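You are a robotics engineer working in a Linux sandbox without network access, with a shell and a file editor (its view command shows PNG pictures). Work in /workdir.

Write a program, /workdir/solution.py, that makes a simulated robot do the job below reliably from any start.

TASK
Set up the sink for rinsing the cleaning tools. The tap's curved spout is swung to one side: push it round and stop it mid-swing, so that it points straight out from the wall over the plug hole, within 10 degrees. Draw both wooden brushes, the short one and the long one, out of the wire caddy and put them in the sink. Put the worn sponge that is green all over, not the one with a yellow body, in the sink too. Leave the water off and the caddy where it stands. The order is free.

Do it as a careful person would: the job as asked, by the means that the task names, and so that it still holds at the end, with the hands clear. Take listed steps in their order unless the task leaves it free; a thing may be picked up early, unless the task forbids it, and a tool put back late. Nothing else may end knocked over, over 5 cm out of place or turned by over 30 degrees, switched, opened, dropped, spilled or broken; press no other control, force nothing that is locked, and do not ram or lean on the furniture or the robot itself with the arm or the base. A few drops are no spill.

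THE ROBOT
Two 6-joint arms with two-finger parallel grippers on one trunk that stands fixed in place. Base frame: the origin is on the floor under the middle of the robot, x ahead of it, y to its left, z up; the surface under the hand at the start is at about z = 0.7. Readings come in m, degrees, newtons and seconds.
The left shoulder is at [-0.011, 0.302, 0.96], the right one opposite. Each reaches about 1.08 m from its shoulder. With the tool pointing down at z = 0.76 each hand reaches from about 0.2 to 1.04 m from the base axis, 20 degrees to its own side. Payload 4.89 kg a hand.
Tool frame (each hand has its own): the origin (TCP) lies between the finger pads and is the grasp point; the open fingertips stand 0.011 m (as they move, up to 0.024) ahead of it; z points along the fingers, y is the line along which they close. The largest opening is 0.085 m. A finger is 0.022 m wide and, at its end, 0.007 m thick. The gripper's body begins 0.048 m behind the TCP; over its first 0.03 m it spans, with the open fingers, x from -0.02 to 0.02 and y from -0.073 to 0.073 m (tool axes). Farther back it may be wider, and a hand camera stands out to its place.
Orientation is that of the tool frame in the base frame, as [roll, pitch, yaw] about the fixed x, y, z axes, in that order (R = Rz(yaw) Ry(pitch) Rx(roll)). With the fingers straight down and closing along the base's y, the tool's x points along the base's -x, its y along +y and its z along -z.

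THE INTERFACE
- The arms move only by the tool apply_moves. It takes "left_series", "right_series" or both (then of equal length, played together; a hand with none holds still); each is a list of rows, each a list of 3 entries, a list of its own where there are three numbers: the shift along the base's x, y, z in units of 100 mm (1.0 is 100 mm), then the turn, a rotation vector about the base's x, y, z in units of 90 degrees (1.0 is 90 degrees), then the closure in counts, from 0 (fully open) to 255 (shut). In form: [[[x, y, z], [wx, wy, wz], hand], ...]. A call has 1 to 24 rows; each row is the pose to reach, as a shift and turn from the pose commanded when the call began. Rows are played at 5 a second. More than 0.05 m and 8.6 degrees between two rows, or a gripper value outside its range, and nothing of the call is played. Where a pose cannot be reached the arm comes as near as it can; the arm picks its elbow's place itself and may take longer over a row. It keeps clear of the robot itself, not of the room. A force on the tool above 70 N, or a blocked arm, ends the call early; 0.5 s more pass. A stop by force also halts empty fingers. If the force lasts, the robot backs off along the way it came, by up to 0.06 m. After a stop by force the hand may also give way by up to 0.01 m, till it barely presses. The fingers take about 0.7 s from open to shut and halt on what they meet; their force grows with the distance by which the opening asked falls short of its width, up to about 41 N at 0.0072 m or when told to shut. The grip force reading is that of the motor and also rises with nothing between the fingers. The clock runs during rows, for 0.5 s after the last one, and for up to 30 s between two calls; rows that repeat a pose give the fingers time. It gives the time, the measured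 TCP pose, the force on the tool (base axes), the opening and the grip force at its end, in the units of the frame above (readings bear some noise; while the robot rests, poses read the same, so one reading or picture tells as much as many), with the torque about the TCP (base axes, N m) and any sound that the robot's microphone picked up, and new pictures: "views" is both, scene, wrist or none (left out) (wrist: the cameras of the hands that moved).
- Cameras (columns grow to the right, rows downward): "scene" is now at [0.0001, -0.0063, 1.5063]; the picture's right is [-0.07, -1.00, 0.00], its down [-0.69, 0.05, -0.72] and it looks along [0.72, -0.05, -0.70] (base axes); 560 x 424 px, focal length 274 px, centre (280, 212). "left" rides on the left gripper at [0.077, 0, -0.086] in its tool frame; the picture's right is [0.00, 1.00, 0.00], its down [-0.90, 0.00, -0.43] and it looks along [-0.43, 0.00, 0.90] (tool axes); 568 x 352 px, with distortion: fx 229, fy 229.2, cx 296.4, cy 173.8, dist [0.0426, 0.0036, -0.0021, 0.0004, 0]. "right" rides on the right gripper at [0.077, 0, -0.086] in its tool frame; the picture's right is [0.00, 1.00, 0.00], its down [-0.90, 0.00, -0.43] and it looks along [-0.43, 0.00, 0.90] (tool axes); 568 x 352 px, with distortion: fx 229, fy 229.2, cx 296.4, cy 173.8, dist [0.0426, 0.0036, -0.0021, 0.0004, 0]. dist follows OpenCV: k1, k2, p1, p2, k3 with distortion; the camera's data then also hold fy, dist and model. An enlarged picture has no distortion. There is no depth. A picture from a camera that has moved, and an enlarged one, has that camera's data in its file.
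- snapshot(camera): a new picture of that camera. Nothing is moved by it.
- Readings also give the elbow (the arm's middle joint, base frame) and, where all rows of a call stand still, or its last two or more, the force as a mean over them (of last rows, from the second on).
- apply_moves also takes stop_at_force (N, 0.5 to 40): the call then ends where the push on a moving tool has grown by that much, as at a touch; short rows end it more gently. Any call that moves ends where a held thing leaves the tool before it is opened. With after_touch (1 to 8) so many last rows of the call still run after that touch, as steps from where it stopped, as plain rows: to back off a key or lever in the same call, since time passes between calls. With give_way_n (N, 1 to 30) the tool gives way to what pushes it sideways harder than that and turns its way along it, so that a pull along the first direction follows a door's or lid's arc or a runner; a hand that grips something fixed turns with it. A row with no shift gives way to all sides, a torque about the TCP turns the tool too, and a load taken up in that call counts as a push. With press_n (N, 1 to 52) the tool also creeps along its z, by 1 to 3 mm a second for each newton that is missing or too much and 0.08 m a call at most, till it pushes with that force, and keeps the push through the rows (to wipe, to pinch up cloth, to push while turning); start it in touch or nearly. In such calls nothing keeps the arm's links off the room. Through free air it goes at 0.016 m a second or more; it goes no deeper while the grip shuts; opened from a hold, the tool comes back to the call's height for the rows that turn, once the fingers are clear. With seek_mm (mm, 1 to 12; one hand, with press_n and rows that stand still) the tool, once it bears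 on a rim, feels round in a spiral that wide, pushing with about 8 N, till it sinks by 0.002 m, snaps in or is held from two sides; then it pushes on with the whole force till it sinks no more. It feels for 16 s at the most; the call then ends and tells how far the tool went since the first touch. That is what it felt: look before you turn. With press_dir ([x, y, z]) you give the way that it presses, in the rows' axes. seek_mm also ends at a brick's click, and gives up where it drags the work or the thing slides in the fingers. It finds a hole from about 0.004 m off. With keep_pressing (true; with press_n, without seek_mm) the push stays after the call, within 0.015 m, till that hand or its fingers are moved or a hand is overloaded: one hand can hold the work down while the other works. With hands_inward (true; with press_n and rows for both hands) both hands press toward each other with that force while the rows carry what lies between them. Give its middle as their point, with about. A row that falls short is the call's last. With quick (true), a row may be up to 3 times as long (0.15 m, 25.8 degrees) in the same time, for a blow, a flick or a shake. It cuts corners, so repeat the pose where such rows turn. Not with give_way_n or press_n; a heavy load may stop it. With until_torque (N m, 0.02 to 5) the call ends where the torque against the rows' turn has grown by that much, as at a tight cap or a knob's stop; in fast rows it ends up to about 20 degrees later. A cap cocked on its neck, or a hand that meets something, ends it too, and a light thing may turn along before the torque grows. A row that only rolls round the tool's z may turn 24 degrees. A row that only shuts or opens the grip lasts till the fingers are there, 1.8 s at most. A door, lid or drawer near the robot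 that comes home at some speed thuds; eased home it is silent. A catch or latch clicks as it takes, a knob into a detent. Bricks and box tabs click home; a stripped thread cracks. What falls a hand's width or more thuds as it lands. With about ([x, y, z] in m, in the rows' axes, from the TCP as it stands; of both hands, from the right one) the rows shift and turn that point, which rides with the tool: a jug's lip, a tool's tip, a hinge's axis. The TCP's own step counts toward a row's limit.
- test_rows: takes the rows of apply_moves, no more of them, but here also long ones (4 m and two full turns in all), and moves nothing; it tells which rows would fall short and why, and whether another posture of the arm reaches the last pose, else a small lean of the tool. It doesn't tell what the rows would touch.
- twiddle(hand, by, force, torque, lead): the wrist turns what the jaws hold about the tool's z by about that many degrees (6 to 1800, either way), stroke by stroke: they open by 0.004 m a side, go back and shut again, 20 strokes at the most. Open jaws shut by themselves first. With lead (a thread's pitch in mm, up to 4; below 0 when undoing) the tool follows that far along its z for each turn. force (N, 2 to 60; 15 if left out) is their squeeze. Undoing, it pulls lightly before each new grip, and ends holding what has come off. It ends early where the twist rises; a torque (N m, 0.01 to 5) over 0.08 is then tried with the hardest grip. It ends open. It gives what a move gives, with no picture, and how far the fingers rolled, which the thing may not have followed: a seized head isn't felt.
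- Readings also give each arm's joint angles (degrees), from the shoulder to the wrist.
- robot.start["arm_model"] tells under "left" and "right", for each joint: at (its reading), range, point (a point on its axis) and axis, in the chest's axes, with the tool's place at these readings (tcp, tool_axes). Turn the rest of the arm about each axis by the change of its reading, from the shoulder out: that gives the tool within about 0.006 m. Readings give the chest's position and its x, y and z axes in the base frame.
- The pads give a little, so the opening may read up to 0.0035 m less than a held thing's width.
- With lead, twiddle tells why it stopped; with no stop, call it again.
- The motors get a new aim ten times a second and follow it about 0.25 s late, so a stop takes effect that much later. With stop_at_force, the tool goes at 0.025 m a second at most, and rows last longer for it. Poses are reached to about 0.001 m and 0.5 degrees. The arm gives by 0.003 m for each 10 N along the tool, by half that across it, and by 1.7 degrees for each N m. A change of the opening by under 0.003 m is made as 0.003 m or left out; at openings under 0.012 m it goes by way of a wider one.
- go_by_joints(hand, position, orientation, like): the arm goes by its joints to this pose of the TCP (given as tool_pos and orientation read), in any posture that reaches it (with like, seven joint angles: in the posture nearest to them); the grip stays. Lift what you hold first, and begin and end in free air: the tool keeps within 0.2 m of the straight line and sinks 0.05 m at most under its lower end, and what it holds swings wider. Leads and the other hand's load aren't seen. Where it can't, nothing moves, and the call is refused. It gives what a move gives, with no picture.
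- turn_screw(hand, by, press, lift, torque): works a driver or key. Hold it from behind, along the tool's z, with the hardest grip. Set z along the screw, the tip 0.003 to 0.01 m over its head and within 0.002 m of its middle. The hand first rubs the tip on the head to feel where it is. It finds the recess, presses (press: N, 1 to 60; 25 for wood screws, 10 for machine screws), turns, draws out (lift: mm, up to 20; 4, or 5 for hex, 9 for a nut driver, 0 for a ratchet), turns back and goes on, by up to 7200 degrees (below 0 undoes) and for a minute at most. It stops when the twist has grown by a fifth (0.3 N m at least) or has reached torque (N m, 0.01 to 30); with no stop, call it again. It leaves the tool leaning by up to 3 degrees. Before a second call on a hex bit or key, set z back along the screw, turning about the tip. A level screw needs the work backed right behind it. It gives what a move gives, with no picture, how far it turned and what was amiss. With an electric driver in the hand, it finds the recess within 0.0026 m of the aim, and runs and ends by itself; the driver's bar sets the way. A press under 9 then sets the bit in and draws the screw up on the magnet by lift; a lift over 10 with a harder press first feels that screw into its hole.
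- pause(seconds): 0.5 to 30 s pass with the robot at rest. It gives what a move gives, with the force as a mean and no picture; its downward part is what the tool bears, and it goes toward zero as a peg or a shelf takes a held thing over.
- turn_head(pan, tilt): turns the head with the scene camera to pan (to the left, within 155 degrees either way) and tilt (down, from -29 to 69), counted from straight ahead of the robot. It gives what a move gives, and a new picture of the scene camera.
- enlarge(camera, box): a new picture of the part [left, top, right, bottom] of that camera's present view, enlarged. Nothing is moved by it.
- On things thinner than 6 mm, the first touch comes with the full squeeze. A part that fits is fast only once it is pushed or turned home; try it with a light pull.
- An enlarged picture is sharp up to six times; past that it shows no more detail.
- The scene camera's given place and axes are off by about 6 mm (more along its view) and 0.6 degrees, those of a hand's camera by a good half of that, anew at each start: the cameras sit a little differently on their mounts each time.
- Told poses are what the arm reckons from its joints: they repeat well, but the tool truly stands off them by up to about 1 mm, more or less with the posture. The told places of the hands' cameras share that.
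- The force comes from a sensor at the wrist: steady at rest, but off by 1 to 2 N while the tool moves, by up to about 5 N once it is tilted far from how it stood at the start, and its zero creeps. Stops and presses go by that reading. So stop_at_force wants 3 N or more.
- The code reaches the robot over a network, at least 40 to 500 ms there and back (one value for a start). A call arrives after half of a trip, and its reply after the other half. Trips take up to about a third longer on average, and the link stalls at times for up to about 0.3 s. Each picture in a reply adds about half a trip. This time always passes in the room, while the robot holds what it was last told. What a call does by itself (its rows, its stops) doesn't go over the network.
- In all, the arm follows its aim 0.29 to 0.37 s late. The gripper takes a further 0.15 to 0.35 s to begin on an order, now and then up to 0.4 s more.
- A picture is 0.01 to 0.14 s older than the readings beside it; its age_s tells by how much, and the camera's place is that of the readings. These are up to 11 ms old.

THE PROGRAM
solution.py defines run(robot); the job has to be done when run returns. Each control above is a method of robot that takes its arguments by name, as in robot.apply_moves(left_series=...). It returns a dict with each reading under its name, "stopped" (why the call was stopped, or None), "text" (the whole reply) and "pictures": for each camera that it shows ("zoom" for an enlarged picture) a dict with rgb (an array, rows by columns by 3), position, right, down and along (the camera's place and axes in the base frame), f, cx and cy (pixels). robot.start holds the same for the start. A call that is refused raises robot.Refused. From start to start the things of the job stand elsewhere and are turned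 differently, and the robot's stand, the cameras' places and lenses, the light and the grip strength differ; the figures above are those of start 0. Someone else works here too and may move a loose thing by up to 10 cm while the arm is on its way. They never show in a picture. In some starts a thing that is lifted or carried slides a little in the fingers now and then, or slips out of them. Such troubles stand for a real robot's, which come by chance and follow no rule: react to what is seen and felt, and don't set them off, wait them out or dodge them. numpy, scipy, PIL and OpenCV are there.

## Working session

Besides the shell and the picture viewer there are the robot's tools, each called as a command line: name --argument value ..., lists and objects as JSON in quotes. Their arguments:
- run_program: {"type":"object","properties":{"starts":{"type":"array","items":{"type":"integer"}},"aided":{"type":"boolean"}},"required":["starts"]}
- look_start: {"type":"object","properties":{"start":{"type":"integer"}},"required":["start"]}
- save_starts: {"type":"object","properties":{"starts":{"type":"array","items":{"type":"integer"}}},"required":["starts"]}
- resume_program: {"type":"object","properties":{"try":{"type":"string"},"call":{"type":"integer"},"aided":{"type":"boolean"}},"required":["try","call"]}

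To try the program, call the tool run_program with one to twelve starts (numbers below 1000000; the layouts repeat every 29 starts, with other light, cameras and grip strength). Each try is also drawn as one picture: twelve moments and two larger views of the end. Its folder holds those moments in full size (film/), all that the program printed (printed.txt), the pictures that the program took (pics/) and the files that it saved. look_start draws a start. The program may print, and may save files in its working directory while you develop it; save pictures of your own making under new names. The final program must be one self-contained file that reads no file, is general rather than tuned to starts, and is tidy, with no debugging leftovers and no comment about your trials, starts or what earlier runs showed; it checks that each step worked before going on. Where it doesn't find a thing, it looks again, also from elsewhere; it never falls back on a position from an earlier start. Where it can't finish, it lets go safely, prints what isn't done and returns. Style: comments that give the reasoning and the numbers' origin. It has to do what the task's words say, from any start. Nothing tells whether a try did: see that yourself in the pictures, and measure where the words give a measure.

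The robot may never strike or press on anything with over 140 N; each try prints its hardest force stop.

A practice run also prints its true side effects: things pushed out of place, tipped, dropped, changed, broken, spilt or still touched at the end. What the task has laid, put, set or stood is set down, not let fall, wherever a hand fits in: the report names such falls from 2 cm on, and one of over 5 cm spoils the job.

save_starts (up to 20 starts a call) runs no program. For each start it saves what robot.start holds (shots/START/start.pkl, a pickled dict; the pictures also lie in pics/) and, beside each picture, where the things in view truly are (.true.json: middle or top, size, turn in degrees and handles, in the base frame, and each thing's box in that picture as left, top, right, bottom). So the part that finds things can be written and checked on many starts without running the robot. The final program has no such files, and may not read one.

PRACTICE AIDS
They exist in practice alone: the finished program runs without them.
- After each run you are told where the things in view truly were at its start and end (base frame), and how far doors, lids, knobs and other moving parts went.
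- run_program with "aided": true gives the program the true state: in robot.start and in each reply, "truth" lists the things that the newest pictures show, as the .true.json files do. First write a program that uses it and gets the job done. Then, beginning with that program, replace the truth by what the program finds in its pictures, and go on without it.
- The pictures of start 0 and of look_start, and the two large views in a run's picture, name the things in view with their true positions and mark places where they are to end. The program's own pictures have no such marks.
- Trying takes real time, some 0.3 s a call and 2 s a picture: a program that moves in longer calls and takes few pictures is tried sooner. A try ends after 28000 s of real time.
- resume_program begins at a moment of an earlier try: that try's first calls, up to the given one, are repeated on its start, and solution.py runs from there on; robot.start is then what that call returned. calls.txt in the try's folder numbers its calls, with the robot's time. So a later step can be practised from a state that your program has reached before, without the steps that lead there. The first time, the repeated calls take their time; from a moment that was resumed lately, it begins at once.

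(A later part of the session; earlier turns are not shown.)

View /workdir/v/a.png

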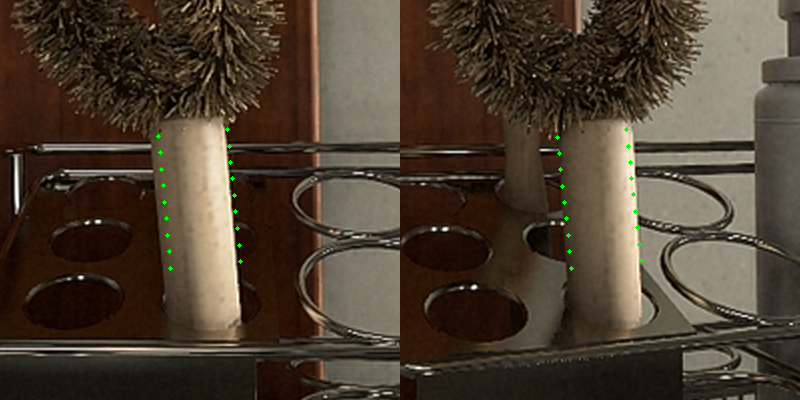

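```bash
cd /workdir && wc -l main.py dev.py && cat main.py
```

```text
  791 main.py
   33 dev.py
  824 total
"""Set up the sink for rinsing: centre the spout, lay both brushes and the green sponge in the bowl.

The head camera finds the sink and the sponge roughly. Whatever is touched is first measured from
close by with a hand camera, by fitting its outline to the pictures. The right hand deals with the
spout and the brushes, the left one with the sponge. Lengths are in metres and angles in degrees, in
the base frame. The sizes of the furniture and the things come from triangulation in hand-camera
pictures, those of the gripper from the robot's description.
"""
from collections import namedtuple

import cv2
import numpy as np
from scipy.spatial.transform import Rotation

UP = np.array([0.0, 0.0, 1.0])
FINGERS_DOWN = np.diag([-1.0, 1.0, -1.0])
WIDE_OPEN = 0.085
ATTEMPTS = 4

COUNTER_Z, BOWL_Z = 0.90, 0.70
# Edges of the bowl's opening and of the steel rim, from the bowl's middle: (ahead), (to the left).
BOWL = ((-0.22, 0.22), (-0.365, 0.365))
RIM = ((-0.245, 0.305), (-0.40, 0.40))
SPOUT_REACH, SPOUT_HEAD_RADIUS, SPOUT_HEAD_Z = 0.192, 0.015, 1.12
SPONGE = (0.092, 0.061, 0.03)

# radius: of the handle; grip_z, free: middle and length of its bare stretch above the caddy's
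# perforated plate; plate_z: height of the plate there; sunk: how far the handle reaches below it;
# tip_over: lean that takes its head away from the brush behind; lane: its place across the bowl.
Brush = namedtuple("Brush", "name radius grip_z free plate_z sunk tip_over lane")
SHORT = Brush("short brush", 0.008, 1.004, 0.03, 0.978, 0.06, 8, -0.22)
LONG = Brush("long brush", 0.0065, 1.035, 0.04, 0.995, 0.08, 0, -0.12)


class Trouble(Exception):
    """A step did not go as planned."""


def turn(axes, degrees):
    return Rotation.from_euler(axes, degrees, degrees=True).as_matrix()


def unit(v):
    return v / np.maximum(np.linalg.norm(v, axis=-1, keepdims=True), 1e-9)


def ramp(value, low, high):
    """0 at low, 1 at high and beyond."""
    return np.clip((value - low) / (high - low), 0, 1)


def plane(xs, ys, z):
    x, y = np.meshgrid(xs, ys, indexing="ij")
    return np.stack([x, y, np.full_like(x, z)], -1)


def heading(degrees):
    a = np.radians(degrees)
    return np.stack([np.cos(a), np.sin(a), np.zeros_like(a)], -1)


def tip_length(opening):
    """How far the fingertips stand ahead of the TCP: 0.011 open, 0.024 shut, on an arc between."""
    return 0.024 - 0.013 * (opening / WIDE_OPEN) ** 2


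def fingertips(opening):
    """Outer corners of the fingertips (0.022 wide, 0.007 thick) in the tool frame."""
    return plane([-0.011, 0.011], [-opening / 2 - 0.007, opening / 2 + 0.007], tip_length(opening)).reshape(-1, 3)


# ---------------------------------------------------------------- seeing

class View:
    """A picture that is read at points of the room.

    Colours are logarithms, so that their differences do not depend on the exposure. What lies outside
    the picture or behind the fingers reads as NaN.
    """

    def __init__(self, picture, hand=None):
        self.eye = np.array(picture["position"], float)
        self.axes = np.array([picture[k] for k in ("right", "down", "along")], float)
        self.f = np.array([picture["f"], picture.get("fy", picture["f"])])
        self.centre = np.array([picture["cx"], picture["cy"]])
        self.dist = np.array(picture.get("dist", np.zeros(5)), float)
        # The blur and the 6 grey levels keep the grain of dark parts from reading as colour.
        self.log = np.log(cv2.GaussianBlur(np.asarray(picture["rgb"], np.float32), (0, 0), 0.8) + 6)
        if hand is not None:
            self.eye = hand.position + hand.rotation @ hand.lens
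            self.log -= hand.cast
            self.blank_fingers(hand)

    def blank_fingers(self, hand):
        inner, tip = hand.width / 2, tip_length(hand.width) + 0.001
        root = tip - 0.041
        pad = 0.012, ((inner - 0.001, tip), (inner + 0.009, tip), (inner - 0.001, root), (inner + 0.022, root))
        link = 0.02, ((inner + 0.002, root), (inner + 0.022, root), (inner + 0.035, -0.06), (0.02, -0.07))
        for half, outline in (pad, link):
            for side in (-1, 1):
                corners = np.array([(x, side * y, z) for x in (-half, half) for y, z in outline])
                hull = cv2.convexHull(self.pixels(hand.position + corners @ hand.rotation.T).astype(np.int32))
                cv2.fillConvexPoly(self.log, hull, (np.nan,) * 3)

    def pixels(self, points):
        q = (points - self.eye) @ self.axes.T
        depth = np.maximum(q[..., 2], 1e-3)
        x, y = q[..., 0] / depth, q[..., 1] / depth
        k1, k2, p1, p2, k3 = self.dist
        r = x * x + y * y
        gain = 1 + r * (k1 + r * (k2 + r * k3))
        bent = (x * gain + 2 * p1 * x * y + p2 * (r + 2 * x * x), y * gain + p1 * (r + 2 * y * y) + 2 * p2 * x * y)
        return np.clip(np.stack(bent, -1) * self.f + self.centre, -1e4, 1e4)

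    def sample(self, points):
        pixels = self.pixels(points).astype(np.float32).reshape(-1, 2)
        # remap wants a two-dimensional map with fewer than 32768 rows and columns.
        block = np.pad(pixels, ((0, -len(pixels) % 1024), (0, 0))).reshape(-1, 1024, 2)
        colours = cv2.remap(self.log, block, None, cv2.INTER_LINEAR, borderValue=(np.nan,) * 3)
        return colours.reshape(-1, 3)[:len(pixels)].reshape(points.shape)

    def across(self, line, tangent):
        """The direction in which the picture shows the width of a rod that runs along the line."""
        return unit(np.cross(tangent, line - self.eye))


def contrast(a, b, cap):
    """Colour difference, capped so that a single strong edge cannot outweigh a whole outline."""
    return np.nan_to_num(np.minimum(np.linalg.norm(a - b, axis=-1), cap))


def redness(log):
    """Against the wall: chrome about 0, the brush handles 0.08 to 0.18, the chopping board 0.5."""
    return log[..., 0] - log[..., 1]


def greenness(log):
    """Green above both red and blue; the 0.05 allows for the sponge's bluish shadows."""
    return np.minimum(log[..., 1] - log[..., 0], log[..., 1] - log[..., 2] + 0.05)


def search(score, middle, spans, steps):
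    """Maximise score(trials, coarse) within the spans about the middle; gives the best and its score.

    A coarse grid can rank two peaks wrongly, so its four best are each refined before one is chosen.
    """
    def scan(middle, reach, steps, coarse):
        grid = np.stack(np.meshgrid(*[np.arange(-n, n + 1) for n in reach], indexing="ij"), -1)
        trials = middle + grid.reshape(-1, len(middle)) * steps
        return trials, np.concatenate([score(trials[i:i + 2000], coarse) for i in range(0, len(trials), 2000)])

    steps = np.array(steps, float)
    reach = np.ceil(np.array(spans) / steps - 1e-6).astype(int)
    grid, rough = scan(np.array(middle, float), reach, steps, True)
    peaks = []
    for _ in range(4):
        best = grid[rough.argmax()]
        rough[(np.abs(grid - best) < 2.5 * steps).all(1)] = -np.inf
        for level in (2, 4, 8):
            trials, values = scan(best, np.where(reach > 0, 3, 0), steps / level, False)
            best = trials[values.argmax()]
        peaks.append((best, float(values.max())))
    return max(peaks, key=lambda peak: peak[1])


def fit_lens(view, hand):
    """Where the hand camera truly sits in the tool frame, from the dark pads' outline on a plain ground."""
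    points, tangents = [], []
    for side in (-1, 1):
        y, tip = side * hand.width / 2, tip_length(hand.width)
        corners = np.array([(-0.011, y, tip - 0.035), (-0.011, y, tip), (0.011, y, tip),
                            (0.011, y + side * 0.007, tip), (0.011, y + side * 0.007, tip - 0.005)])
        for a, b in zip(corners, corners[1:]):
            points += list(np.linspace(a, b, 8)[1:-1])
            tangents += [side * unit(b - a)] * 6

    def score(trials, coarse):
        line = hand.position + (np.array(points) - trials[:, None]) @ hand.rotation.T
        out = view.across(line, np.array(tangents) @ hand.rotation.T) * (0.0016 if coarse else 0.0005)
        return np.nan_to_num(np.clip((view.sample(line + out) - view.sample(line - out)).mean(-1), -0.2, 0.6)).mean(1)

    offset, value = search(score, (0, 0, 0), (0.014, 0.012, 0.018), (0.002,) * 3)
    return (view.eye - hand.position) @ hand.rotation + offset, value


def fit_sink(view):
    """Middle, yaw and score of the sink: its eight straight edges in the picture laid on the counter."""
    cell = 0.004
    flat = plane(np.arange(0.0, 1.2, cell), np.arange(-1.0, 1.0, cell), COUNTER_Z)
    best = (None, None, 0)
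    for yaw in np.arange(-15, 15.1, 0.5):
        grid = flat @ turn("z", yaw).T
        top = view.sample(grid).mean(-1)
        score = 0
        for axis in (0, 1):
            step = np.nan_to_num(np.clip(np.roll(top, 1, axis) - np.roll(top, -1, axis), -0.3, 0.3))
            for box in (BOWL, RIM):
                low, high = box[1 - axis]
                size = [1, 1]
                size[axis] = round((high - low) / cell)
                line = np.abs(cv2.blur(step, tuple(size)))
                # Widened, since the head camera's place is only known to about 0.006.
                line = cv2.GaussianBlur(cv2.dilate(line, np.ones((3, 3))), (0, 0), 1)
                for side in box[axis]:
                    shift = (-round(side / cell), -round((low + high) / 2 / cell))
                    score = score + np.roll(line, shift, (axis, 1 - axis)) / 8
        i = np.unravel_index(score.argmax(), score.shape)
        if score[i] > best[2]:
            best = (grid[i] * (1, 1, 0), yaw, score[i])
    return best


def fit_tap(views, near, slack):
    """Foot, swing and score of the tap: a cone, a column, a half-circle arch and a hanging head."""
    # Each point of its centre line: way out, height over the counter, the line's slope, and radius.
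    column = [(0, z, 0, 1, np.interp(z, (0, 0.185), (0.0286, 0.0123))) for z in np.linspace(0.015, 0.25, 11)]
    bend = SPOUT_REACH / 2
    arch = [(bend * (1 - np.cos(a)), 0.2505 + bend * np.sin(a), np.sin(a), np.cos(a), 0.0123)
            for a in np.radians(np.linspace(10, 170, 12))]
    head = [(SPOUT_REACH, z, 0, 1, radius) for z, radius in np.linspace((0.2, 0.016), (0.25, 0.0135), 10)]
    out, high, slope_out, slope_high, radius = np.array(column + arch + head).T[..., None]

    def score(trials, coarse):
        foot = np.c_[trials[:, :2], np.full(len(trials), COUNTER_Z)][:, None]
        way = -heading(trials[:, 2])[:, None]
        line, tangent = foot + out * way + high * UP, slope_out * way + slope_high * UP
        gap = 0.004 if coarse else 0.002
        total = 0
        for view in views:
            across = view.across(line, tangent)
            # The chopping board behind has sharp edges too, but it is red where the tap is grey.
            red = np.maximum(*(redness(view.sample(line + side * radius / 2)) for side in (across, -across)))
            chrome = np.nan_to_num(ramp(red, 0.35, 0.2))
            for side in (across, -across):
                inner, outer = view.sample(line + side * (radius - gap)), view.sample(line + side * (radius + gap))
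                total = total + (chrome * contrast(inner, outer, 0.5)).mean(1)
        return total / (2 * len(views))

    best, value = search(score, (near[0], near[1], 0), (slack, slack, 75), (0.008, 0.005, 2.5))
    return np.r_[best[:2], 0], best[2], value


def fit_standing(views, brush, near, slack):
    """Grip point, axis and score of an upright handle: pale wood with darker things on either side."""
    def score(trials, coarse):
        middle = np.c_[trials[:, :2], np.full(len(trials), brush.grip_z)][:, None]
        axis = unit(np.c_[trials[:, 2:], np.ones(len(trials))])[:, None]
        line = middle + np.linspace(-brush.free / 2, brush.free / 2, 9)[:, None] * axis
        # The narrow gap fixes the edges, and with them the depth; the wide one allows for the taper.
        gaps = np.array([0.0035] if coarse else [0.0007, 0.002])[:, None, None, None]
        total = 1
        for view in views:
            across = view.across(line, axis)
            for side in (across, -across):
                inner = view.sample(line + side * (brush.radius - gaps))
                outer = view.sample(line + side * (brush.radius + gaps))
                wood = ramp(redness(inner), 0.01, 0.06) * ramp(redness(inner), 0.45, 0.3)
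                brighter = np.clip(inner[..., 1] - outer[..., 1], 0, 0.8)
                total = total * np.nan_to_num(wood * brighter).mean((0, 2))
        # A product, since every edge must be there. Lean along the view is hardly seen: prefer little.
        return total ** (0.5 / len(views)) * (1 - 0.5 * trials[:, 2] ** 2)

    best, value = search(score, (near[0], near[1], 0, 0), (*slack, 0.2, 0.45), (0.006, 0.003, 0.2, 0.15))
    return np.r_[best[:2], brush.grip_z], unit(np.r_[best[2:], 1]), value


def fit_lying(view, near, slack, allowed):
    """Middle, yaw and score of a lying handle: a stripe that is warmer in colour than both its sides."""
    def score(trials, coarse):
        middle = np.c_[trials[:, :2], np.full(len(trials), near[2])]
        line = middle[:, None] + np.linspace(-0.04, 0.04, 7)[:, None] * heading(trials[:, 2])[:, None]
        aside = 0.014 * heading(trials[:, 2] + 90)[:, None]
        left, wood, right = (c[..., 0] - c[..., 2] for c in map(view.sample, (line + aside, line, line - aside)))
        return np.nan_to_num(np.clip(wood - np.maximum(left, right), -0.1, 0.25)).mean(1) * allowed(middle)

    best, value = search(score, (near[0], near[1], 0), (*slack, 85), (0.007, 0.007, 10))
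    return np.r_[best[:2], near[2]], best[2], value


def green_patches(view, grid):
    """The greenest sponge-sized patches of a grid of 0.005 cells, except those with a yellow body beside."""
    top = view.sample(grid)
    seen = ~np.isnan(top[..., 0])
    if not seen.any():
        return []
    top = np.nan_to_num(top - np.median(top[seen], 0))
    green = cv2.blur(np.clip(greenness(top), -0.1, 0.25), (15, 15))
    # Yellow foam reads over 0.35 here, the stains of the green sponge about 0.2.
    yellow = cv2.blur(np.minimum(top[..., 0], top[..., 1]) - top[..., 2], (3, 3))
    green[cv2.dilate(yellow, np.ones((29, 29))) > 0.35] = 0
    patches = []
    while green.max() > 0.035 and len(patches) < 6:
        i = np.unravel_index(green.argmax(), green.shape)
        patches.append(grid[i])
        green[np.linalg.norm(grid - grid[i], axis=-1) < 0.12] = 0
    return patches


def fit_sponge(view, near, floor, slack):
    """Middle, yaw and score of a green block of the sponge's size that lies at the height floor."""
    length, width, height = SPONGE
    # Only the straight parts of the sides: the corners are rounded.
    xs, ys = np.linspace(-0.38, 0.38, 6) * length, np.linspace(-0.34, 0.34, 4) * width
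    rim = np.array([(s * length / 2, y, s, 0) for s in (-1, 1) for y in ys]
                   + [(x, s * width / 2, 0, s) for s in (-1, 1) for x in xs])
< truncated lines 310-519 >
...move(astride(angle), touch=6):
                raise Trouble("the fingers met the spout's head")
            # The hand runs this far ahead of the head when the trailing finger bears on it.
            aside = np.sign(angle) * (WIDE_OPEN / 2 - SPOUT_HEAD_RADIUS - 0.001)
            # The spout turns with about 1 N; 15 N would mean that it is blocked.
            hand.move(*[astride(a, aside=aside) for a in np.linspace(angle, 0, 11)], touch=15)
            hand.shift(-aside * rotation[:, 1], step=0.01)
            hand.shift(-0.07 * rotation[:, 2])
        raise Trouble("the spout does not stay over the plug hole")

    # ------------------------------------------------------------ the brushes

    def find_standing(self, brush):
        """Grip point and axis of the brush in the caddy, right of the tap; None if it is not there."""
        hand, views = self.right, []
        near = self.tap + turn("z", self.yaw) @ (0.02, -0.19, brush.grip_z)
        hand.move((self.at(0.07, -0.17, 1.10), self.facing(66)))
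        # The views close in on one point, 24 degrees apart: any wider, and the wrist would touch the
        # spout on one side or the shoulder the counter on the other.
        for yaw, height in ((2, 0.01), (-22, 0.01), (-4, 0.03), (-18, 0.03)):
            rotation = self.facing(66, yaw)
            hand.move((near - 0.13 * rotation[:, 2] + height * UP, rotation))
            views.append(hand.look(near))
            if len(views) % 2 == 0:
                middle, axis, value = fit_standing(views[-2:], brush, near, (0.08, 0.09))
                # The long brush's handle can pass for the short one's, but it goes on above it.
                rival = fit_standing(views[-2:], LONG, middle, (0.006, 0.015))[2] if brush is SHORT else 0
                note("standing", brush.name, middle - self.tap, axis, value, rival)
                if value > max(0.38, rival):
                    return middle, axis
        return None

    def draw(self, brush, middle, axis):
        """Grip the handle from the front and draw it out of its hole. Gives its axis in the tool frame."""
        hand, square = self.right, turn("z", self.yaw)
        forward, left, up = square.T @ axis
        # The pads follow a sideways lean as far as the room beside the tap's lever allows.
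        roll = np.clip(-np.degrees(np.arctan2(left, up)), -15, 15)
        # Nearly level fingers fit between the slanted plate and the brush's head; at more than
        # about 80 degrees the wrist would sink to the counter.
        rotation = square @ turn("x", roll) @ turn("y", -73) @ FINGERS_DOWN
        hand.grip(0.05)
        hand.move((middle - 0.07 * rotation[:, 2], rotation))
        seen, _, value = fit_standing([hand.look()], brush, middle, (0, 0.006))
        note("check", seen - middle, value)
        if value < 0.3:
            raise Trouble(f"the {brush.name} is no longer where it was seen")
        # The handle is taken 0.01 ahead of the TCP, so that the fingertips stay off the plate behind it.
        if hand.move((seen - 0.01 * rotation[:, 2], rotation), touch=5):
            raise Trouble(f"the fingers met something in front of the {brush.name}")
        hand.grip(0)
        note("grip", hand.width, hand.squeeze)
        if abs(hand.width - 2 * brush.radius) > 0.005:
            raise Trouble(f"the fingers missed the {brush.name}")
        # Set it upright by turning it about the hole, then pull along the handle: the light caddy
        # slides under 2 to 3 N. The foot ends 0.04 above the plate, in case it slides in the fingers.
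        hole = seen - axis * (brush.grip_z - brush.plate_z) / up
        swing = square @ turn("y", -brush.tip_over) @ turn("x", -roll) @ square.T
        axis = swing @ square @ unit(np.array([np.clip(forward, -0.3, 0.3), -np.sin(np.radians(roll)), 1]))
        upright = hole + swing @ (hand.position - hole)
        hand.move(*[(upright + rise * axis, swing @ rotation) for rise in (0.015, brush.sunk + 0.04)], step=0.008)
        note("drawn", hand.width, hand.squeeze)
        hand.shift(-0.08 * heading(self.yaw) + 0.01 * UP, step=0.02)
        if not hand.holds():
            raise Trouble(f"the {brush.name} slipped out of the fingers")
        return hand.rotation.T @ axis

    def lower_into_bowl(self, hand, spot, rotation):
        """Carry the held thing over the rim and lower it until it rests on the bowl's floor."""
        hand.move((spot + 0.98 * UP, rotation), (spot + (BOWL_Z + 0.13) * UP, rotation))
        touched = hand.move((spot + (BOWL_Z + 0.015) * UP, rotation), touch=4)
        note("down", touched, hand.position, hand.width, hand.squeeze)

    def brush_in_bowl(self):
        """Whether a handle lies on the bowl's floor, apart from any that was seen there before."""
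        def allowed(points):
            apart = [np.linalg.norm(points - other, axis=-1) > 0.06 for other in self.laid]
            return np.all([self.over_bowl(points, 0.01)] + apart, 0)

        for view in self.bowl_views(self.right):
            middle, _, value = fit_lying(view, self.at(0, 0, BOWL_Z + 0.02), (0.22, 0.36), allowed)
            note("lying", middle, value)
            if value > 0.12:
                self.laid.append(middle)
                return True
        return False

    def move_brush(self, brush):
        hand = self.right
        hand.grip(WIDE_OPEN)
        standing = self.find_standing(brush)
        if standing:
            held = self.draw(brush, *standing)
            # Lay it level and pointing at the wall, its thick head 6 degrees higher than the handle's end.
            pitch = np.degrees(np.arctan2(held[2], -held[0])) + 6
            self.lower_into_bowl(hand, self.at(-0.04, brush.lane, 0), self.facing(pitch))
            hand.grip(0.055)
            hand.shift((1.0 - hand.position[2]) * UP)
        # A brush that slipped out on the way has most likely landed in the bowl as well.
        if not self.brush_in_bowl():
            raise Trouble(f"the {brush.name} is neither in the caddy nor in the bowl")

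    # ------------------------------------------------------------ the sponge

    def spot_sponge(self):
        """Places on the counter where the head camera sees something like the sponge, the likeliest first."""
        grid = self.sink + plane(np.arange(-0.34, 0.4, 0.005), np.arange(-0.8, 0.8, 0.005), COUNTER_Z + SPONGE[2] / 2)
        for view in self.head_views():
            fits = [fit_sponge(view, patch, COUNTER_Z, 0.05) for patch in green_patches(view, grid)]
            note("spot", fits)
            for middle, yaw, value in sorted(fits, key=lambda fit: -fit[2]):
                if value > 0.09 and not self.over_bowl(middle):
                    yield middle, yaw

    def plan_pinch(self, middle, yaw):
        """The pose, and its spin about the upright, that has the open fingers astride the sponge's width.

        The dish rack stands just beyond the sponge, so hand and camera are to reach as little as possible
        to that side. Rolling helps, but lifts one finger, which then catches only the sponge's top edge.
        """
        hand, outward = self.left, heading(self.yaw + 90)
        body = np.vstack([plane([-0.02, 0.02], [-0.073, 0.073], -0.048).reshape(-1, 3),
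                          [(0.1, -0.025, -0.07), (0.1, 0.025, -0.07)]])
        plans = []
        for spin in (yaw, yaw + 180, yaw - 180):
            # Half of the 0.012 that the open fingers have to spare goes into keeping off the rack.
            across = heading(spin + 90)
            centre = middle - 0.006 * across * (across @ outward)
            for pitch in range(-45, 46, 5):
                for roll in range(-18, 19, 3):
                    rotation = turn("xyz", (roll, pitch, spin)) @ FINGERS_DOWN
                    lowest = (fingertips(WIDE_OPEN) @ rotation[2]).min()
                    position = np.r_[centre[:2], COUNTER_Z + 0.004 - lowest]
                    shoulder = min(hand.shoulder_angle(position - back * rotation[:, 2], rotation) for back in (0, 0.13))
                    # The last joint reads shoulder + spin, and is kept within half a turn.
                    if shoulder > -18 and abs(shoulder + spin) < 160:
                        overhang = max(((position - middle + body @ rotation.T) @ outward).max(), 0.055)
                        cost = 4000 * overhang + 0.05 * pitch ** 2 + 0.25 * roll ** 2 + 0.1 * abs(spin)
                        plans.append((cost, position, rotation, spin))
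        if not plans:
            raise Trouble("the sponge lies out of the left hand's reach")
        return min(plans, key=lambda plan: plan[0])[1:]

    def close_in(self, middle, yaw):
        """Bring the fingers astride the sponge, looking again at each stage in case it has been moved.
        Gives the hand's spin, or None if no sponge is there."""
        hand, back = self.left, 0.13
        position, rotation, spin = self.plan_pinch(middle, yaw)
        for _ in range(10):
            if hand.move((position - back * rotation[:, 2], rotation), touch=None if back else 5):
                note("touch", hand.position, position)
                if hand.position[2] > position[2] + 0.006:
                    raise Trouble("the fingers met something beside the sponge")
            before = middle
            middle, yaw, value = fit_sponge(hand.look(), middle, COUNTER_Z, 0.13)
            moved = np.linalg.norm(middle - before)
            note("sponge", back, middle, yaw, value, moved, rotation[2], spin)
            if back == 0 and value > 0.1 and moved < 0.015:
                return spin
            if back == 0 or moved > 0.02:
                hand.shift((back - 0.13) * rotation[:, 2])
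                if value < 0.14:
                    return None
                position, rotation, spin = self.plan_pinch(middle, yaw)
                back = 0.13
            elif value < 0.14:
                return None
            elif back > 0.1:
                position, rotation, spin = self.plan_pinch(middle, yaw)
                back = 0.06
            else:
                position = position + middle - before
                back = 0
        raise Trouble("the sponge does not lie still")

    def release_sponge(self):
        """Open, and make sure that the soft sponge does not hang on a finger before the hand goes up."""
        hand = self.left
        for _ in range(3):
            hand.grip(WIDE_OPEN)
            # With the fingertips all but on the floor, it is pushed up off their edges.
            hand.shift((BOWL_Z + tip_length(WIDE_OPEN) + 0.003 - hand.position[2]) * UP, touch=6)
            hand.shift(0.035 * UP, step=0.012)
            view = hand.look()
            lying, hanging = (fit_sponge(view, hand.position, BOWL_Z + z, 0.04)[2] for z in (0, 0.035))
            note("released", lying, hanging)
            if lying > hanging:
                break
            hand.shift(-0.03 * UP, touch=6)
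            hand.grip(SPONGE[1] - 0.005, rise=0.003)
        hand.grip(WIDE_OPEN)
        hand.shift((1.0 - hand.position[2]) * UP)

    def sponge_in_bowl(self):
        grid = self.sink + plane(np.arange(-0.22, 0.22, 0.005), np.arange(-0.365, 0.365, 0.005), BOWL_Z + SPONGE[2] / 2)
        for view in self.bowl_views(self.left):
            fits = [fit_sponge(view, patch, BOWL_Z, 0.05) for patch in green_patches(view, grid)]
            note("in sink", fits)
            if any(value > 0.11 for _, _, value in fits):
                return True
        return False

    def move_sponge(self):
        hand = self.left
        hand.grip(WIDE_OPEN)
        for middle, yaw in self.spot_sponge():
            spin = self.close_in(middle, yaw)
            if spin is None:
                hand.shift(-0.07 * hand.rotation[:, 2])
                hand.park()
                continue
            # A quarter less than its width holds it with about 6 N. The tips reach further as they
            # close, so the hand rises to keep them 0.002 off the counter.
            opening = 0.75 * SPONGE[1]
            lowest = hand.position[2] + (fingertips(opening) @ hand.rotation[2]).min()
            hand.grip(opening, rise=max(0, COUNTER_Z + 0.002 - lowest))
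            note("grip", hand.width, hand.squeeze)
            hand.shift(-0.08 * hand.rotation[:, 2], step=0.015)
            note("lifted", hand.width, hand.squeeze)
            if not hand.holds():
                raise Trouble("the fingers missed the sponge")
            self.lower_into_bowl(hand, self.at(-0.04, 0.16, 0), turn("z", spin) @ FINGERS_DOWN)
            self.release_sponge()
            break
        if not self.sponge_in_bowl():
            raise Trouble("the green sponge is neither on the counter nor in the bowl")

    # ------------------------------------------------------------ when a step fails

    def back_off(self, hand):
        """Set down what the hand may hold, open it and take it out the way it points, to its parking place."""
        if hand.holds():
            if self.over_bowl(hand.position, 0.05):
                self.lower_into_bowl(hand, self.at(-0.04, hand.sign * 0.17, 0), self.facing(0))
            else:
                hand.shift(-0.12 * UP, touch=3)
        hand.grip(min(WIDE_OPEN, hand.width + 0.02))
        if hand.position[2] < COUNTER_Z:
            hand.shift((1.0 - hand.position[2]) * UP)
        elif hand.position[2] < 1.2:
            hand.shift(-0.1 * hand.rotation[:, 2])
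        hand.park()

    def attempt(self, hand, step, *arguments):
        """Try a step several times, each from a fresh look. Gives None, or why it failed in the end."""
        reason = None
        for _ in range(ATTEMPTS):
            try:
                step(*arguments)
                return None
            except (Trouble, self.robot.Refused) as trouble:
                reason = str(trouble)
                note("TROUBLE", reason)
                self.back_off(hand)
        return reason


def run(robot):
    job = Job(robot)
    # The swung spout is in the way of the caddy, and the short brush stands in front of the long one.
    steps = [("the spout is not over the plug hole", job.right, job.centre_spout),
             ("the short brush is not in the sink", job.right, job.move_brush, SHORT),
             ("the long brush is not in the sink", job.right, job.move_brush, LONG),
             ("the green sponge is not in the sink", job.left, job.move_sponge),
             ("the spout has not stayed over the plug hole", job.right, job.centre_spout)]
    try:
        job.get_ready()
        while steps:
            undone, hand, *step = steps[0]
            reason = job.attempt(hand, *step)
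            steps.pop(0)
            if reason:
                print(f"Not done: {undone} ({reason}).")
            if not steps or steps[0][1] is not hand:
                hand.park()
    except (Trouble, robot.Refused) as trouble:
        print(f"Stopped ({trouble}). Not done: " + "; ".join(step[0] for step in steps) + ".")
```

```bash
cd /workdir && cat dev.py && cat t_off.py && cat off.py && cat t_tr.py && cat mont.py && ls
```

```text
_LOG = open("log.txt", "w")
def _fmt(a):
    if isinstance(a, np.ndarray): return str(np.round(a, 4).tolist())
    if isinstance(a, (float, np.floating)): return "%.4g" % a
    if isinstance(a, (tuple, list)): return "(" + ", ".join(map(_fmt, a)) + ")"
    return str(a)
def note(*a):
    _LOG.write(" ".join(map(_fmt, a)) + "\n"); _LOG.flush()
_run = run
class _Spy:
    def __init__(self, robot): self._r = robot; self._n = 0; self._c = open("trace.txt", "w"); self._t = {}
    def __getattr__(self, name):
        f = getattr(self._r, name)
        if name in ("start", "Refused"): return f
        def call(**kw):
            r = f(**kw); self._n += 1
            side = "left" if "left_series" in kw else "right"
            if isinstance(r, dict) and "clock" in r and name == "apply_moves":
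                extra = [l for l in r["text"].split("\n") if not l.startswith(("left", "right", "chest", "head", "clock"))]
                self._c.write(_fmt([self._n, side, r["clock"], r[side + "_tool_pos"], r[side + "_orientation"], r[side + "_ft_force"], r[side + "_grip_width"], r[side + "_gripper_force"], r[side + "_joint angles"][0], extra]) + "\n")
                if r["stopped"] and "as much as" not in r["stopped"]: note("STOP", self._n, r["clock"], r["stopped"], extra)
                elif any("sound" in l or "heard" in l for l in extra): note("SOUND", self._n, extra)
            for t in (r.get("truth") or []) if isinstance(r, dict) else []:
                if ("brush" in t["name"] or "worn" in t["name"]):
                    s = (t["centre"], t.get("tilt"), t.get("yaw"))
                    if self._t.get(t["name"]) != s: self._t[t["name"]] = s; self._c.write("      %d %s %s\n" % (self._n, t["name"][:6], s))
            self._c.flush()
            return r
        return call
def run(robot):
    _run(_Spy(robot))
from off import *
rng=np.random.default_rng(0)
for run in sorted(glob.glob('runs/008_*')+glob.glob('runs/009_*')):
    s=int(run.split('start')[1]); P,lens,cast,val=calib(run); true=np.array([0.77,-0.132,0])+offset(s)
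    V=[M.View(c,mkhand(r,lens,cast)) for f,c,r in P]
    out=[s,round(val,2)]
    for k in range(2):
        foot,a,v=M.fit_tap(V[:2],true+np.r_[rng.uniform(-.025,.025,2),0],0.05); out+=[((foot-true)[:2]*1000).round(0),round(a,1),round(v,2)]
    if s not in(15,):
        _,a,v=M.fit_tap(V[2:4],foot,0); out+=['after',round(a,1),round(v,2)]
    Z=[v for v,(f,c,r) in zip(V,P) if 'zoom' in f]
    for k,b in enumerate((M.SHORT,M.LONG)):
        if len(Z)<2*k+2 or (s==11 and k): continue
        near=true+(0.02,-0.19,0)
        m,ax,v=M.fit_standing(Z[2*k:2*k+2],b,near,(0.08,0.09)); out+=['|',((m-offset(s))[:2]*1000).round(0),ax[:2].round(2),round(v,2)]
        if k==0: out+=['rival',round(M.fit_standing(Z[:2],M.LONG,m,(0.006,0.015))[2],2)]
        else:
            m,ax,v=M.fit_standing(Z[2:4],M.SHORT,near,(0.08,0.09)); out+=['false',round(v,2),round(M.fit_standing(Z[2:4],M.LONG,m,(0.006,0.015))[2],2)]
    print(*out)
import builtins; builtins.note=lambda *a:None
import glob,sys,numpy as np,cv2
from camu import *
from t_tr import rows
import main as M
np.set_printoptions(precision=4,suppress=True,linewidth=200)
def paired(run,side,zoom=False):
    R=[r for r in rows(run) if r['side']==side]; out=[]; last=None
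    for f in sorted(pics(run,side)+(pics(run,'zoom') if zoom else [])):
        if '000_' in f: continue
        c=load(f)
        if 'zoom' in f:
            if last is not None and np.linalg.norm(out[-1][1]['position']-c['position'])<0.005: out.append((f,c,last))
            continue
        t0,R0,_=handof(c,0)
        d=np.array([np.linalg.norm(r['p']-t0)+0.1*np.linalg.norm(M.turn('xyz',r['o'])-R0) for r in R])
        ok=[r for r,x in zip(R,d) if x<d.min()+0.0015 and (last is None or r['n']>=last['n'])] or [R[d.argmin()]]
        last=ok[0]; out.append((f,c,last))
    return out
def mkhand(r,lens=np.array([0.077,0,-0.086]),cast=0):
    return type('H',(),dict(position=r['p'],rotation=M.turn('xyz',r['o']),width=r['w'],lens=lens,cast=cast))
def calib(run):
    P=paired(run,'right',True); f,c,r=P[0]; v=M.View(c); lens,val=M.fit_lens(v,mkhand(r))
    wall=np.median(v.log[150:300,430:560].reshape(-1,3),0); return P,lens,wall-wall.mean(),val
import sys,re,ast,glob,numpy as np
from scipy.spatial.transform import Rotation as Rot
def rows(run):
    out=[]
    for l in open(run+'/trace.txt'):
        if l.startswith('('):
            m=re.match(r'\((\d+), (\w+), ([\d.]+), (\(.*?\)), (\(.*?\)), (\(.*?\)), ([\d.e-]+), ([\d.e-]+), ([\d.e-]+), (.*)',l)
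            out.append(dict(n=int(m[1]),side=m[2],t=float(m[3]),p=np.array(eval(m[4])),o=np.array(eval(m[5])),f=np.array(eval(m[6])),w=float(m[7]),sq=float(m[8]),txt=m[10],th={}))
        else:
            m=re.match(r'\s+(\d+) (.{6}) (.*)',l)
            if out: out[-1]['th'][m[2]]=eval(m[3])
    return out
if __name__=='__main__':
  for run in sys.argv[1:]:
    R=rows(run); s=run+' '; last=None
    for r in R:
        last=r['th'].get('worn s',last)
        if r['side']=='left' and r['w']<0.07 and last:
            d=(np.array(last[0])-r['p'])@Rot.from_euler('xyz',r['o'],degrees=True).as_matrix()
            s+=' | z%.3f w%.0f f%.0f %s'%(r['p'][2],r['w']*1000,r['sq'],(d*1000).round().astype(int))
            if len(s)<70: s+=' tilt %.0f'%np.degrees(np.arccos(-Rot.from_euler('xyz',r['o'],degrees=True).as_matrix()[2,2]))
    print(s[5:])
import sys
from PIL import Image,ImageDraw
# usage: mont.py out cols scale files... (suffix :r rotates by 180)
out,cols,sc=sys.argv[1],int(sys.argv[2]),float(sys.argv[3]); ims=[]
for f in sys.argv[4:]:
    r=f.endswith(':r'); f=f[:-2] if r else f
    im=Image.open(f).convert('RGB')
    if r: im=im.rotate(180)
    im=im.resize((int(im.width*sc),int(im.height*sc)),Image.LANCZOS); ImageDraw.Draw(im).text((3,3),'/'.join(f.split('/')[-3::2]),fill='red'); ims.append(im)
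w=max(i.width for i in ims);h=max(i.height for i in ims)
M=Image.new('RGB',(w*cols,h*((len(ims)+cols-1)//cols)))
for k,i in enumerate(ims): M.paste(i,(w*(k%cols),h*(k//cols)))
M.save(out)
camu.py
dev.py
exp.py
kin.py
lib0.py
lib1.py
main.py
main_v1.py
main_v2.py
mont.py
off.py
old
pics
runs
shots
solution.py
start0
t_off.py
t_off2.py
t_ov.py
t_tm.py
t_tp.py
t_tr.py
tab.py
v
vis.py
```

```bash
cd /workdir && sed -n 295,530p main.py
```

```text
        green[np.linalg.norm(grid - grid[i], axis=-1) < 0.12] = 0
    return patches


def fit_sponge(view, near, floor, slack):
    """Middle, yaw and score of a green block of the sponge's size that lies at the height floor."""
    length, width, height = SPONGE
    # Only the straight parts of the sides: the corners are rounded.
    xs, ys = np.linspace(-0.38, 0.38, 6) * length, np.linspace(-0.34, 0.34, 4) * width
    rim = np.array([(s * length / 2, y, s, 0) for s in (-1, 1) for y in ys]
                   + [(x, s * width / 2, 0, s) for s in (-1, 1) for x in xs])
    face = plane(xs, ys, 0).reshape(-1, 3)
    reach = np.arange(-0.15, 0.15, 0.01)
    around = greenness(view.sample(plane(near[0] + reach, near[1] + reach, floor)))
    if np.isnan(around).all():
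        return near, 0, 0
    grey = np.nanmedian(around)

    def score(trials, coarse):
        along, across = heading(trials[:, 2])[:, None], heading(trials[:, 2] + 90)[:, None]
        middle = np.c_[trials[:, :2], np.full(len(trials), floor + height)][:, None]
        top = middle + face[:, :1] * along + face[:, 1:2] * across
        edge = middle + rim[:, :1] * along + rim[:, 1:2] * across
        normal = rim[:, 2:3] * along + rim[:, 3:] * across
        # Where a side faces the camera, the outline is its lower edge.
        edge[..., 2] -= 0.9 * height * (((view.eye - edge) * normal).sum(-1) > 0)
        gap = 0.004 if coarse else 0.002
        inner, outer = view.sample(edge - gap * normal), view.sample(edge + gap * normal)
        step = np.nan_to_num(np.clip(greenness(inner) - greenness(outer), -0.1, 0.15))
        fill = np.nan_to_num(np.clip(greenness(view.sample(top)) - grey, -0.1, 0.15))
        return 0.5 * step.mean(1) + 0.7 * fill.mean(1) + 0.5 * contrast(inner, outer, 0.25).mean(1)

    best, value = search(score, (near[0], near[1], 0), (slack, slack, 85), (0.004, 0.004, 7.5))
    return np.r_[best[:2], floor + height / 2], (best[2] + 90) % 180 - 90, value


# ---------------------------------------------------------------- moving

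class Hand:
    """One arm with its gripper and camera. A pose is (position, rotation matrix) of the TCP."""

    def __init__(self, robot, side):
        self.robot, self.side = robot, side
        self.sign = 1 if side == "left" else -1
        self.closure = 0
        # The camera's described place and a neutral colour cast, until both have been measured.
        self.lens, self.cast = np.array([0.077, 0, -0.086]), np.zeros(3, np.float32)
        self.read(robot.start)

    def read(self, reply):
        self.position = np.array(reply[self.side + "_tool_pos"], float)
        self.rotation = turn("xyz", reply[self.side + "_orientation"])
        self.width = reply[self.side + "_grip_width"]
        self.squeeze = reply[self.side + "_gripper_force"]

    def holds(self):
        """Empty fingers either shut fully or, if told to stop short, rest with no force."""
        return self.closure > 0 and self.width > 0.006 and self.squeeze > 2

    def shoulder_angle(self, position, rotation):
        """First joint's angle for a pose, by the arm model: the wrist lies 0.242 behind the TCP and
        0.134 beside the arm's plane, which turns about an upright axis at (0.06, +-0.42).
        Below about -23 degrees the shoulder's housing swings into the counter's edge."""
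        wrist = position - 0.242 * rotation[:, 2]
        ahead, inward = wrist[0] - 0.06, 0.42 - self.sign * wrist[1]
        return np.degrees(np.arctan2(inward, ahead) - np.arcsin(min(1, 0.134 / np.hypot(ahead, inward))))

    def row(self, position, rotation):
        swing = Rotation.from_matrix(rotation @ self.rotation.T).as_rotvec(degrees=True)
        return [((position - self.position) * 10).tolist(), (swing / 90).tolist(), self.closure]

    def play(self, rows, **options):
        reply = self.robot.apply_moves(**{self.side + "_series": rows}, **options)
        self.read(reply)
        return reply["stopped"]

    def move(self, *way, step=0.035, touch=None):
        """Go through the poses in straight lines. With touch (N), tell whether such a push ended it."""
        poses, (here, facing) = [], (self.position, self.rotation)
        for position, rotation in way:
            swing = Rotation.from_matrix(rotation @ facing.T).as_rotvec(degrees=True)
            # A row may be 0.05 and 8.6 degrees at most.
            count = int(max(np.linalg.norm(position - here) / step, np.linalg.norm(swing) / 7)) + 1
            poses += [(here + (position - here) * t, Rotation.from_rotvec(swing * t, degrees=True).as_matrix() @ facing)
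                      for t in np.arange(1, count + 1) / count]
            here, facing = position, rotation
        if min(self.shoulder_angle(*pose) for pose in poses) < -21:
            raise Trouble(f"the {self.side} shoulder would meet the counter")
        options = {"stop_at_force": touch} if touch else {}
        for first in range(0, len(poses), 24):
            stopped = self.play([self.row(*pose) for pose in poses[first:first + 24]], **options)
            if stopped and touch and "as much as was asked" in stopped:
                return True
            if stopped:
                raise Trouble(stopped)
        if np.linalg.norm(self.position - here) > 0.008:
            raise Trouble(f"the {self.side} hand fell short of its pose")
        return False

    def shift(self, by, **options):
        return self.move((self.position + by, self.rotation), **options)

    def grip(self, opening, rise=0.0):
        """Drive the fingers to the opening, while the hand rises by so much."""
        self.closure = round(255 * (1 - opening / WIDE_OPEN))
        self.play([self.row(self.position + rise * UP, self.rotation)] * 4)

    def picture(self):
        return self.robot.snapshot(camera=self.side)["pictures"][self.side]

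    def look(self, at=None):
        """The hand camera's view; with at, the part round that point, enlarged twice."""
        view = View(self.picture(), self)
        if at is None:
            return view
        half = np.array(view.log.shape[1::-1]) // 4
        middle = np.clip(view.pixels(at), half, half * 3).astype(int)
        box = [*(middle - half).tolist(), *(middle + half).tolist()]
        return View(self.robot.enlarge(camera=self.side, box=box)["pictures"]["zoom"], self)

    def calibrate(self):
        """Measure the camera's seat and colour cast with the bare wall, above the tap, behind the fingers.

        The described seat can be 0.01 off, more than the room left beside a brush's handle.
        """
        self.grip(WIDE_OPEN)
        for aside, pitch in ((0.32, 65), (0.25, 80)):
            self.move((np.array([0.5, self.sign * aside, 1.33]), turn("y", -pitch) @ FINGERS_DOWN))
            view = View(self.picture())
            wall = np.median(view.log.reshape(-1, 3), 0)
            self.cast = wall - wall.mean()
            lens, value = fit_lens(view, self)
            note("lens", self.side, lens * 1000, value, self.cast)
            # A whole outline scores about 0.5, one of which a finger is missing half of that.
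            if value > 0.3:
                self.lens = lens
                return

    def park(self):
        """High above the counter and to the side, out of the head camera's sight of it."""
        self.move((np.array([0.45, self.sign * 0.32, 1.27]), FINGERS_DOWN))


# ---------------------------------------------------------------- the job

class Job:
    def __init__(self, robot):
        self.robot = robot
        self.left, self.right = Hand(robot, "left"), Hand(robot, "right")
        self.sink = self.yaw = self.tap = None
        self.laid = []

    def at(self, ahead, left, z):
        """A point given from the bowl's middle, along and across the way to the wall."""
        return self.sink + turn("z", self.yaw) @ (ahead, left, z)

    def facing(self, pitch, yaw=0):
        """Fingers tilted by pitch from straight down towards the wall."""
        return turn("z", self.yaw + yaw) @ turn("y", -pitch) @ FINGERS_DOWN

    def over_bowl(self, points, margin=0.0):
        local = (points - self.sink) @ turn("z", self.yaw)
        return (np.abs(local[..., :2]) < np.array(BOWL)[:, 1] - margin).all(-1)

    def head_views(self):
        for pan, tilt in ((0, 45), (25, 48), (-25, 48)):
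            yield View(self.robot.turn_head(pan=pan, tilt=tilt)["pictures"]["scene"])

    def bowl_views(self, hand):
        """Views of the bowl's floor from the hand's own side of the spout. The camera looks 25 degrees
        ahead of the fingers, so these lean back a little."""
        for ahead, aside, pitch in ((-0.04, 0.17, -10), (-0.08, 0.24, 0), (0.0, 0.15, -20)):
            hand.move((self.at(ahead, hand.sign * aside, 1.0), self.facing(pitch)))
            yield hand.look()

    def get_ready(self):
        for hand in (self.left, self.right):
            hand.calibrate()
            hand.park()
        for view in self.head_views():
            middle, yaw, value = fit_sink(view)
            note("sink", middle, yaw, value)
            if value > 0.125:
                self.sink, self.yaw = middle, yaw
                return
        raise Trouble("the sink is not in sight")

    # ------------------------------------------------------------ the spout

    def measure_spout(self):
        """The spout's swing from straight out, seen from two places or more in front of it."""
        hand, views = self.right, []
        # The tap stands on the rim behind the middle of the bowl. Once found, its foot is kept.
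        near, slack = (self.at(0.26, 0, 0), 0.05) if self.tap is None else (self.tap, 0)
        for left, z in ((-0.12, 1.13), (0.03, 1.13), (-0.05, 1.17), (-0.17, 1.10)):
            hand.move((self.at(-0.02, left, z), self.facing(70)))
            views.append(hand.look())
            if len(views) > 1:
                foot, angle, value = fit_tap(views[-3:], near, slack)
                note("tap", foot, angle, value)
                if value > 0.26:
                    self.tap = foot
                    return angle - self.yaw
        raise Trouble("the tap is not in sight")

    def centre_spout(self):
        """Put the open fingers astride the spout's head and push it along its arc with one of them."""
        hand, rotation = self.right, self.facing(70)

        def astride(angle, back=0.0, aside=0.0):
            head = self.tap - SPOUT_REACH * heading(self.yaw + angle) + SPOUT_HEAD_Z * UP
            return head + rotation @ (0, aside, -back), rotation

        hand.grip(WIDE_OPEN)
        for _ in range(3):
            angle = self.measure_spout()
            # 10 degrees are allowed; the measure is good to about 2.
            if abs(angle) < 5:
                return
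            hand.move(astride(angle, back=0.06))
            if hand.move(astride(angle), touch=6):
                raise Trouble("the fingers met the spout's head")
            # The hand runs this far ahead of the head when the trailing finger bears on it.
            aside = np.sign(angle) * (WIDE_OPEN / 2 - SPOUT_HEAD_RADIUS - 0.001)
            # The spout turns with about 1 N; 15 N would mean that it is blocked.
            hand.move(*[astride(a, aside=aside) for a in np.linspace(angle, 0, 11)], touch=15)
            hand.shift(-aside * rotation[:, 1], step=0.01)
            hand.shift(-0.07 * rotation[:, 2])
        raise Trouble("the spout does not stay over the plug hole")

    # ------------------------------------------------------------ the brushes

    def find_standing(self, brush):
        """Grip point and axis of the brush in the caddy, right of the tap; None if it is not there."""
        hand, views = self.right, []
        near = self.tap + turn("z", self.yaw) @ (0.02, -0.19, brush.grip_z)
```

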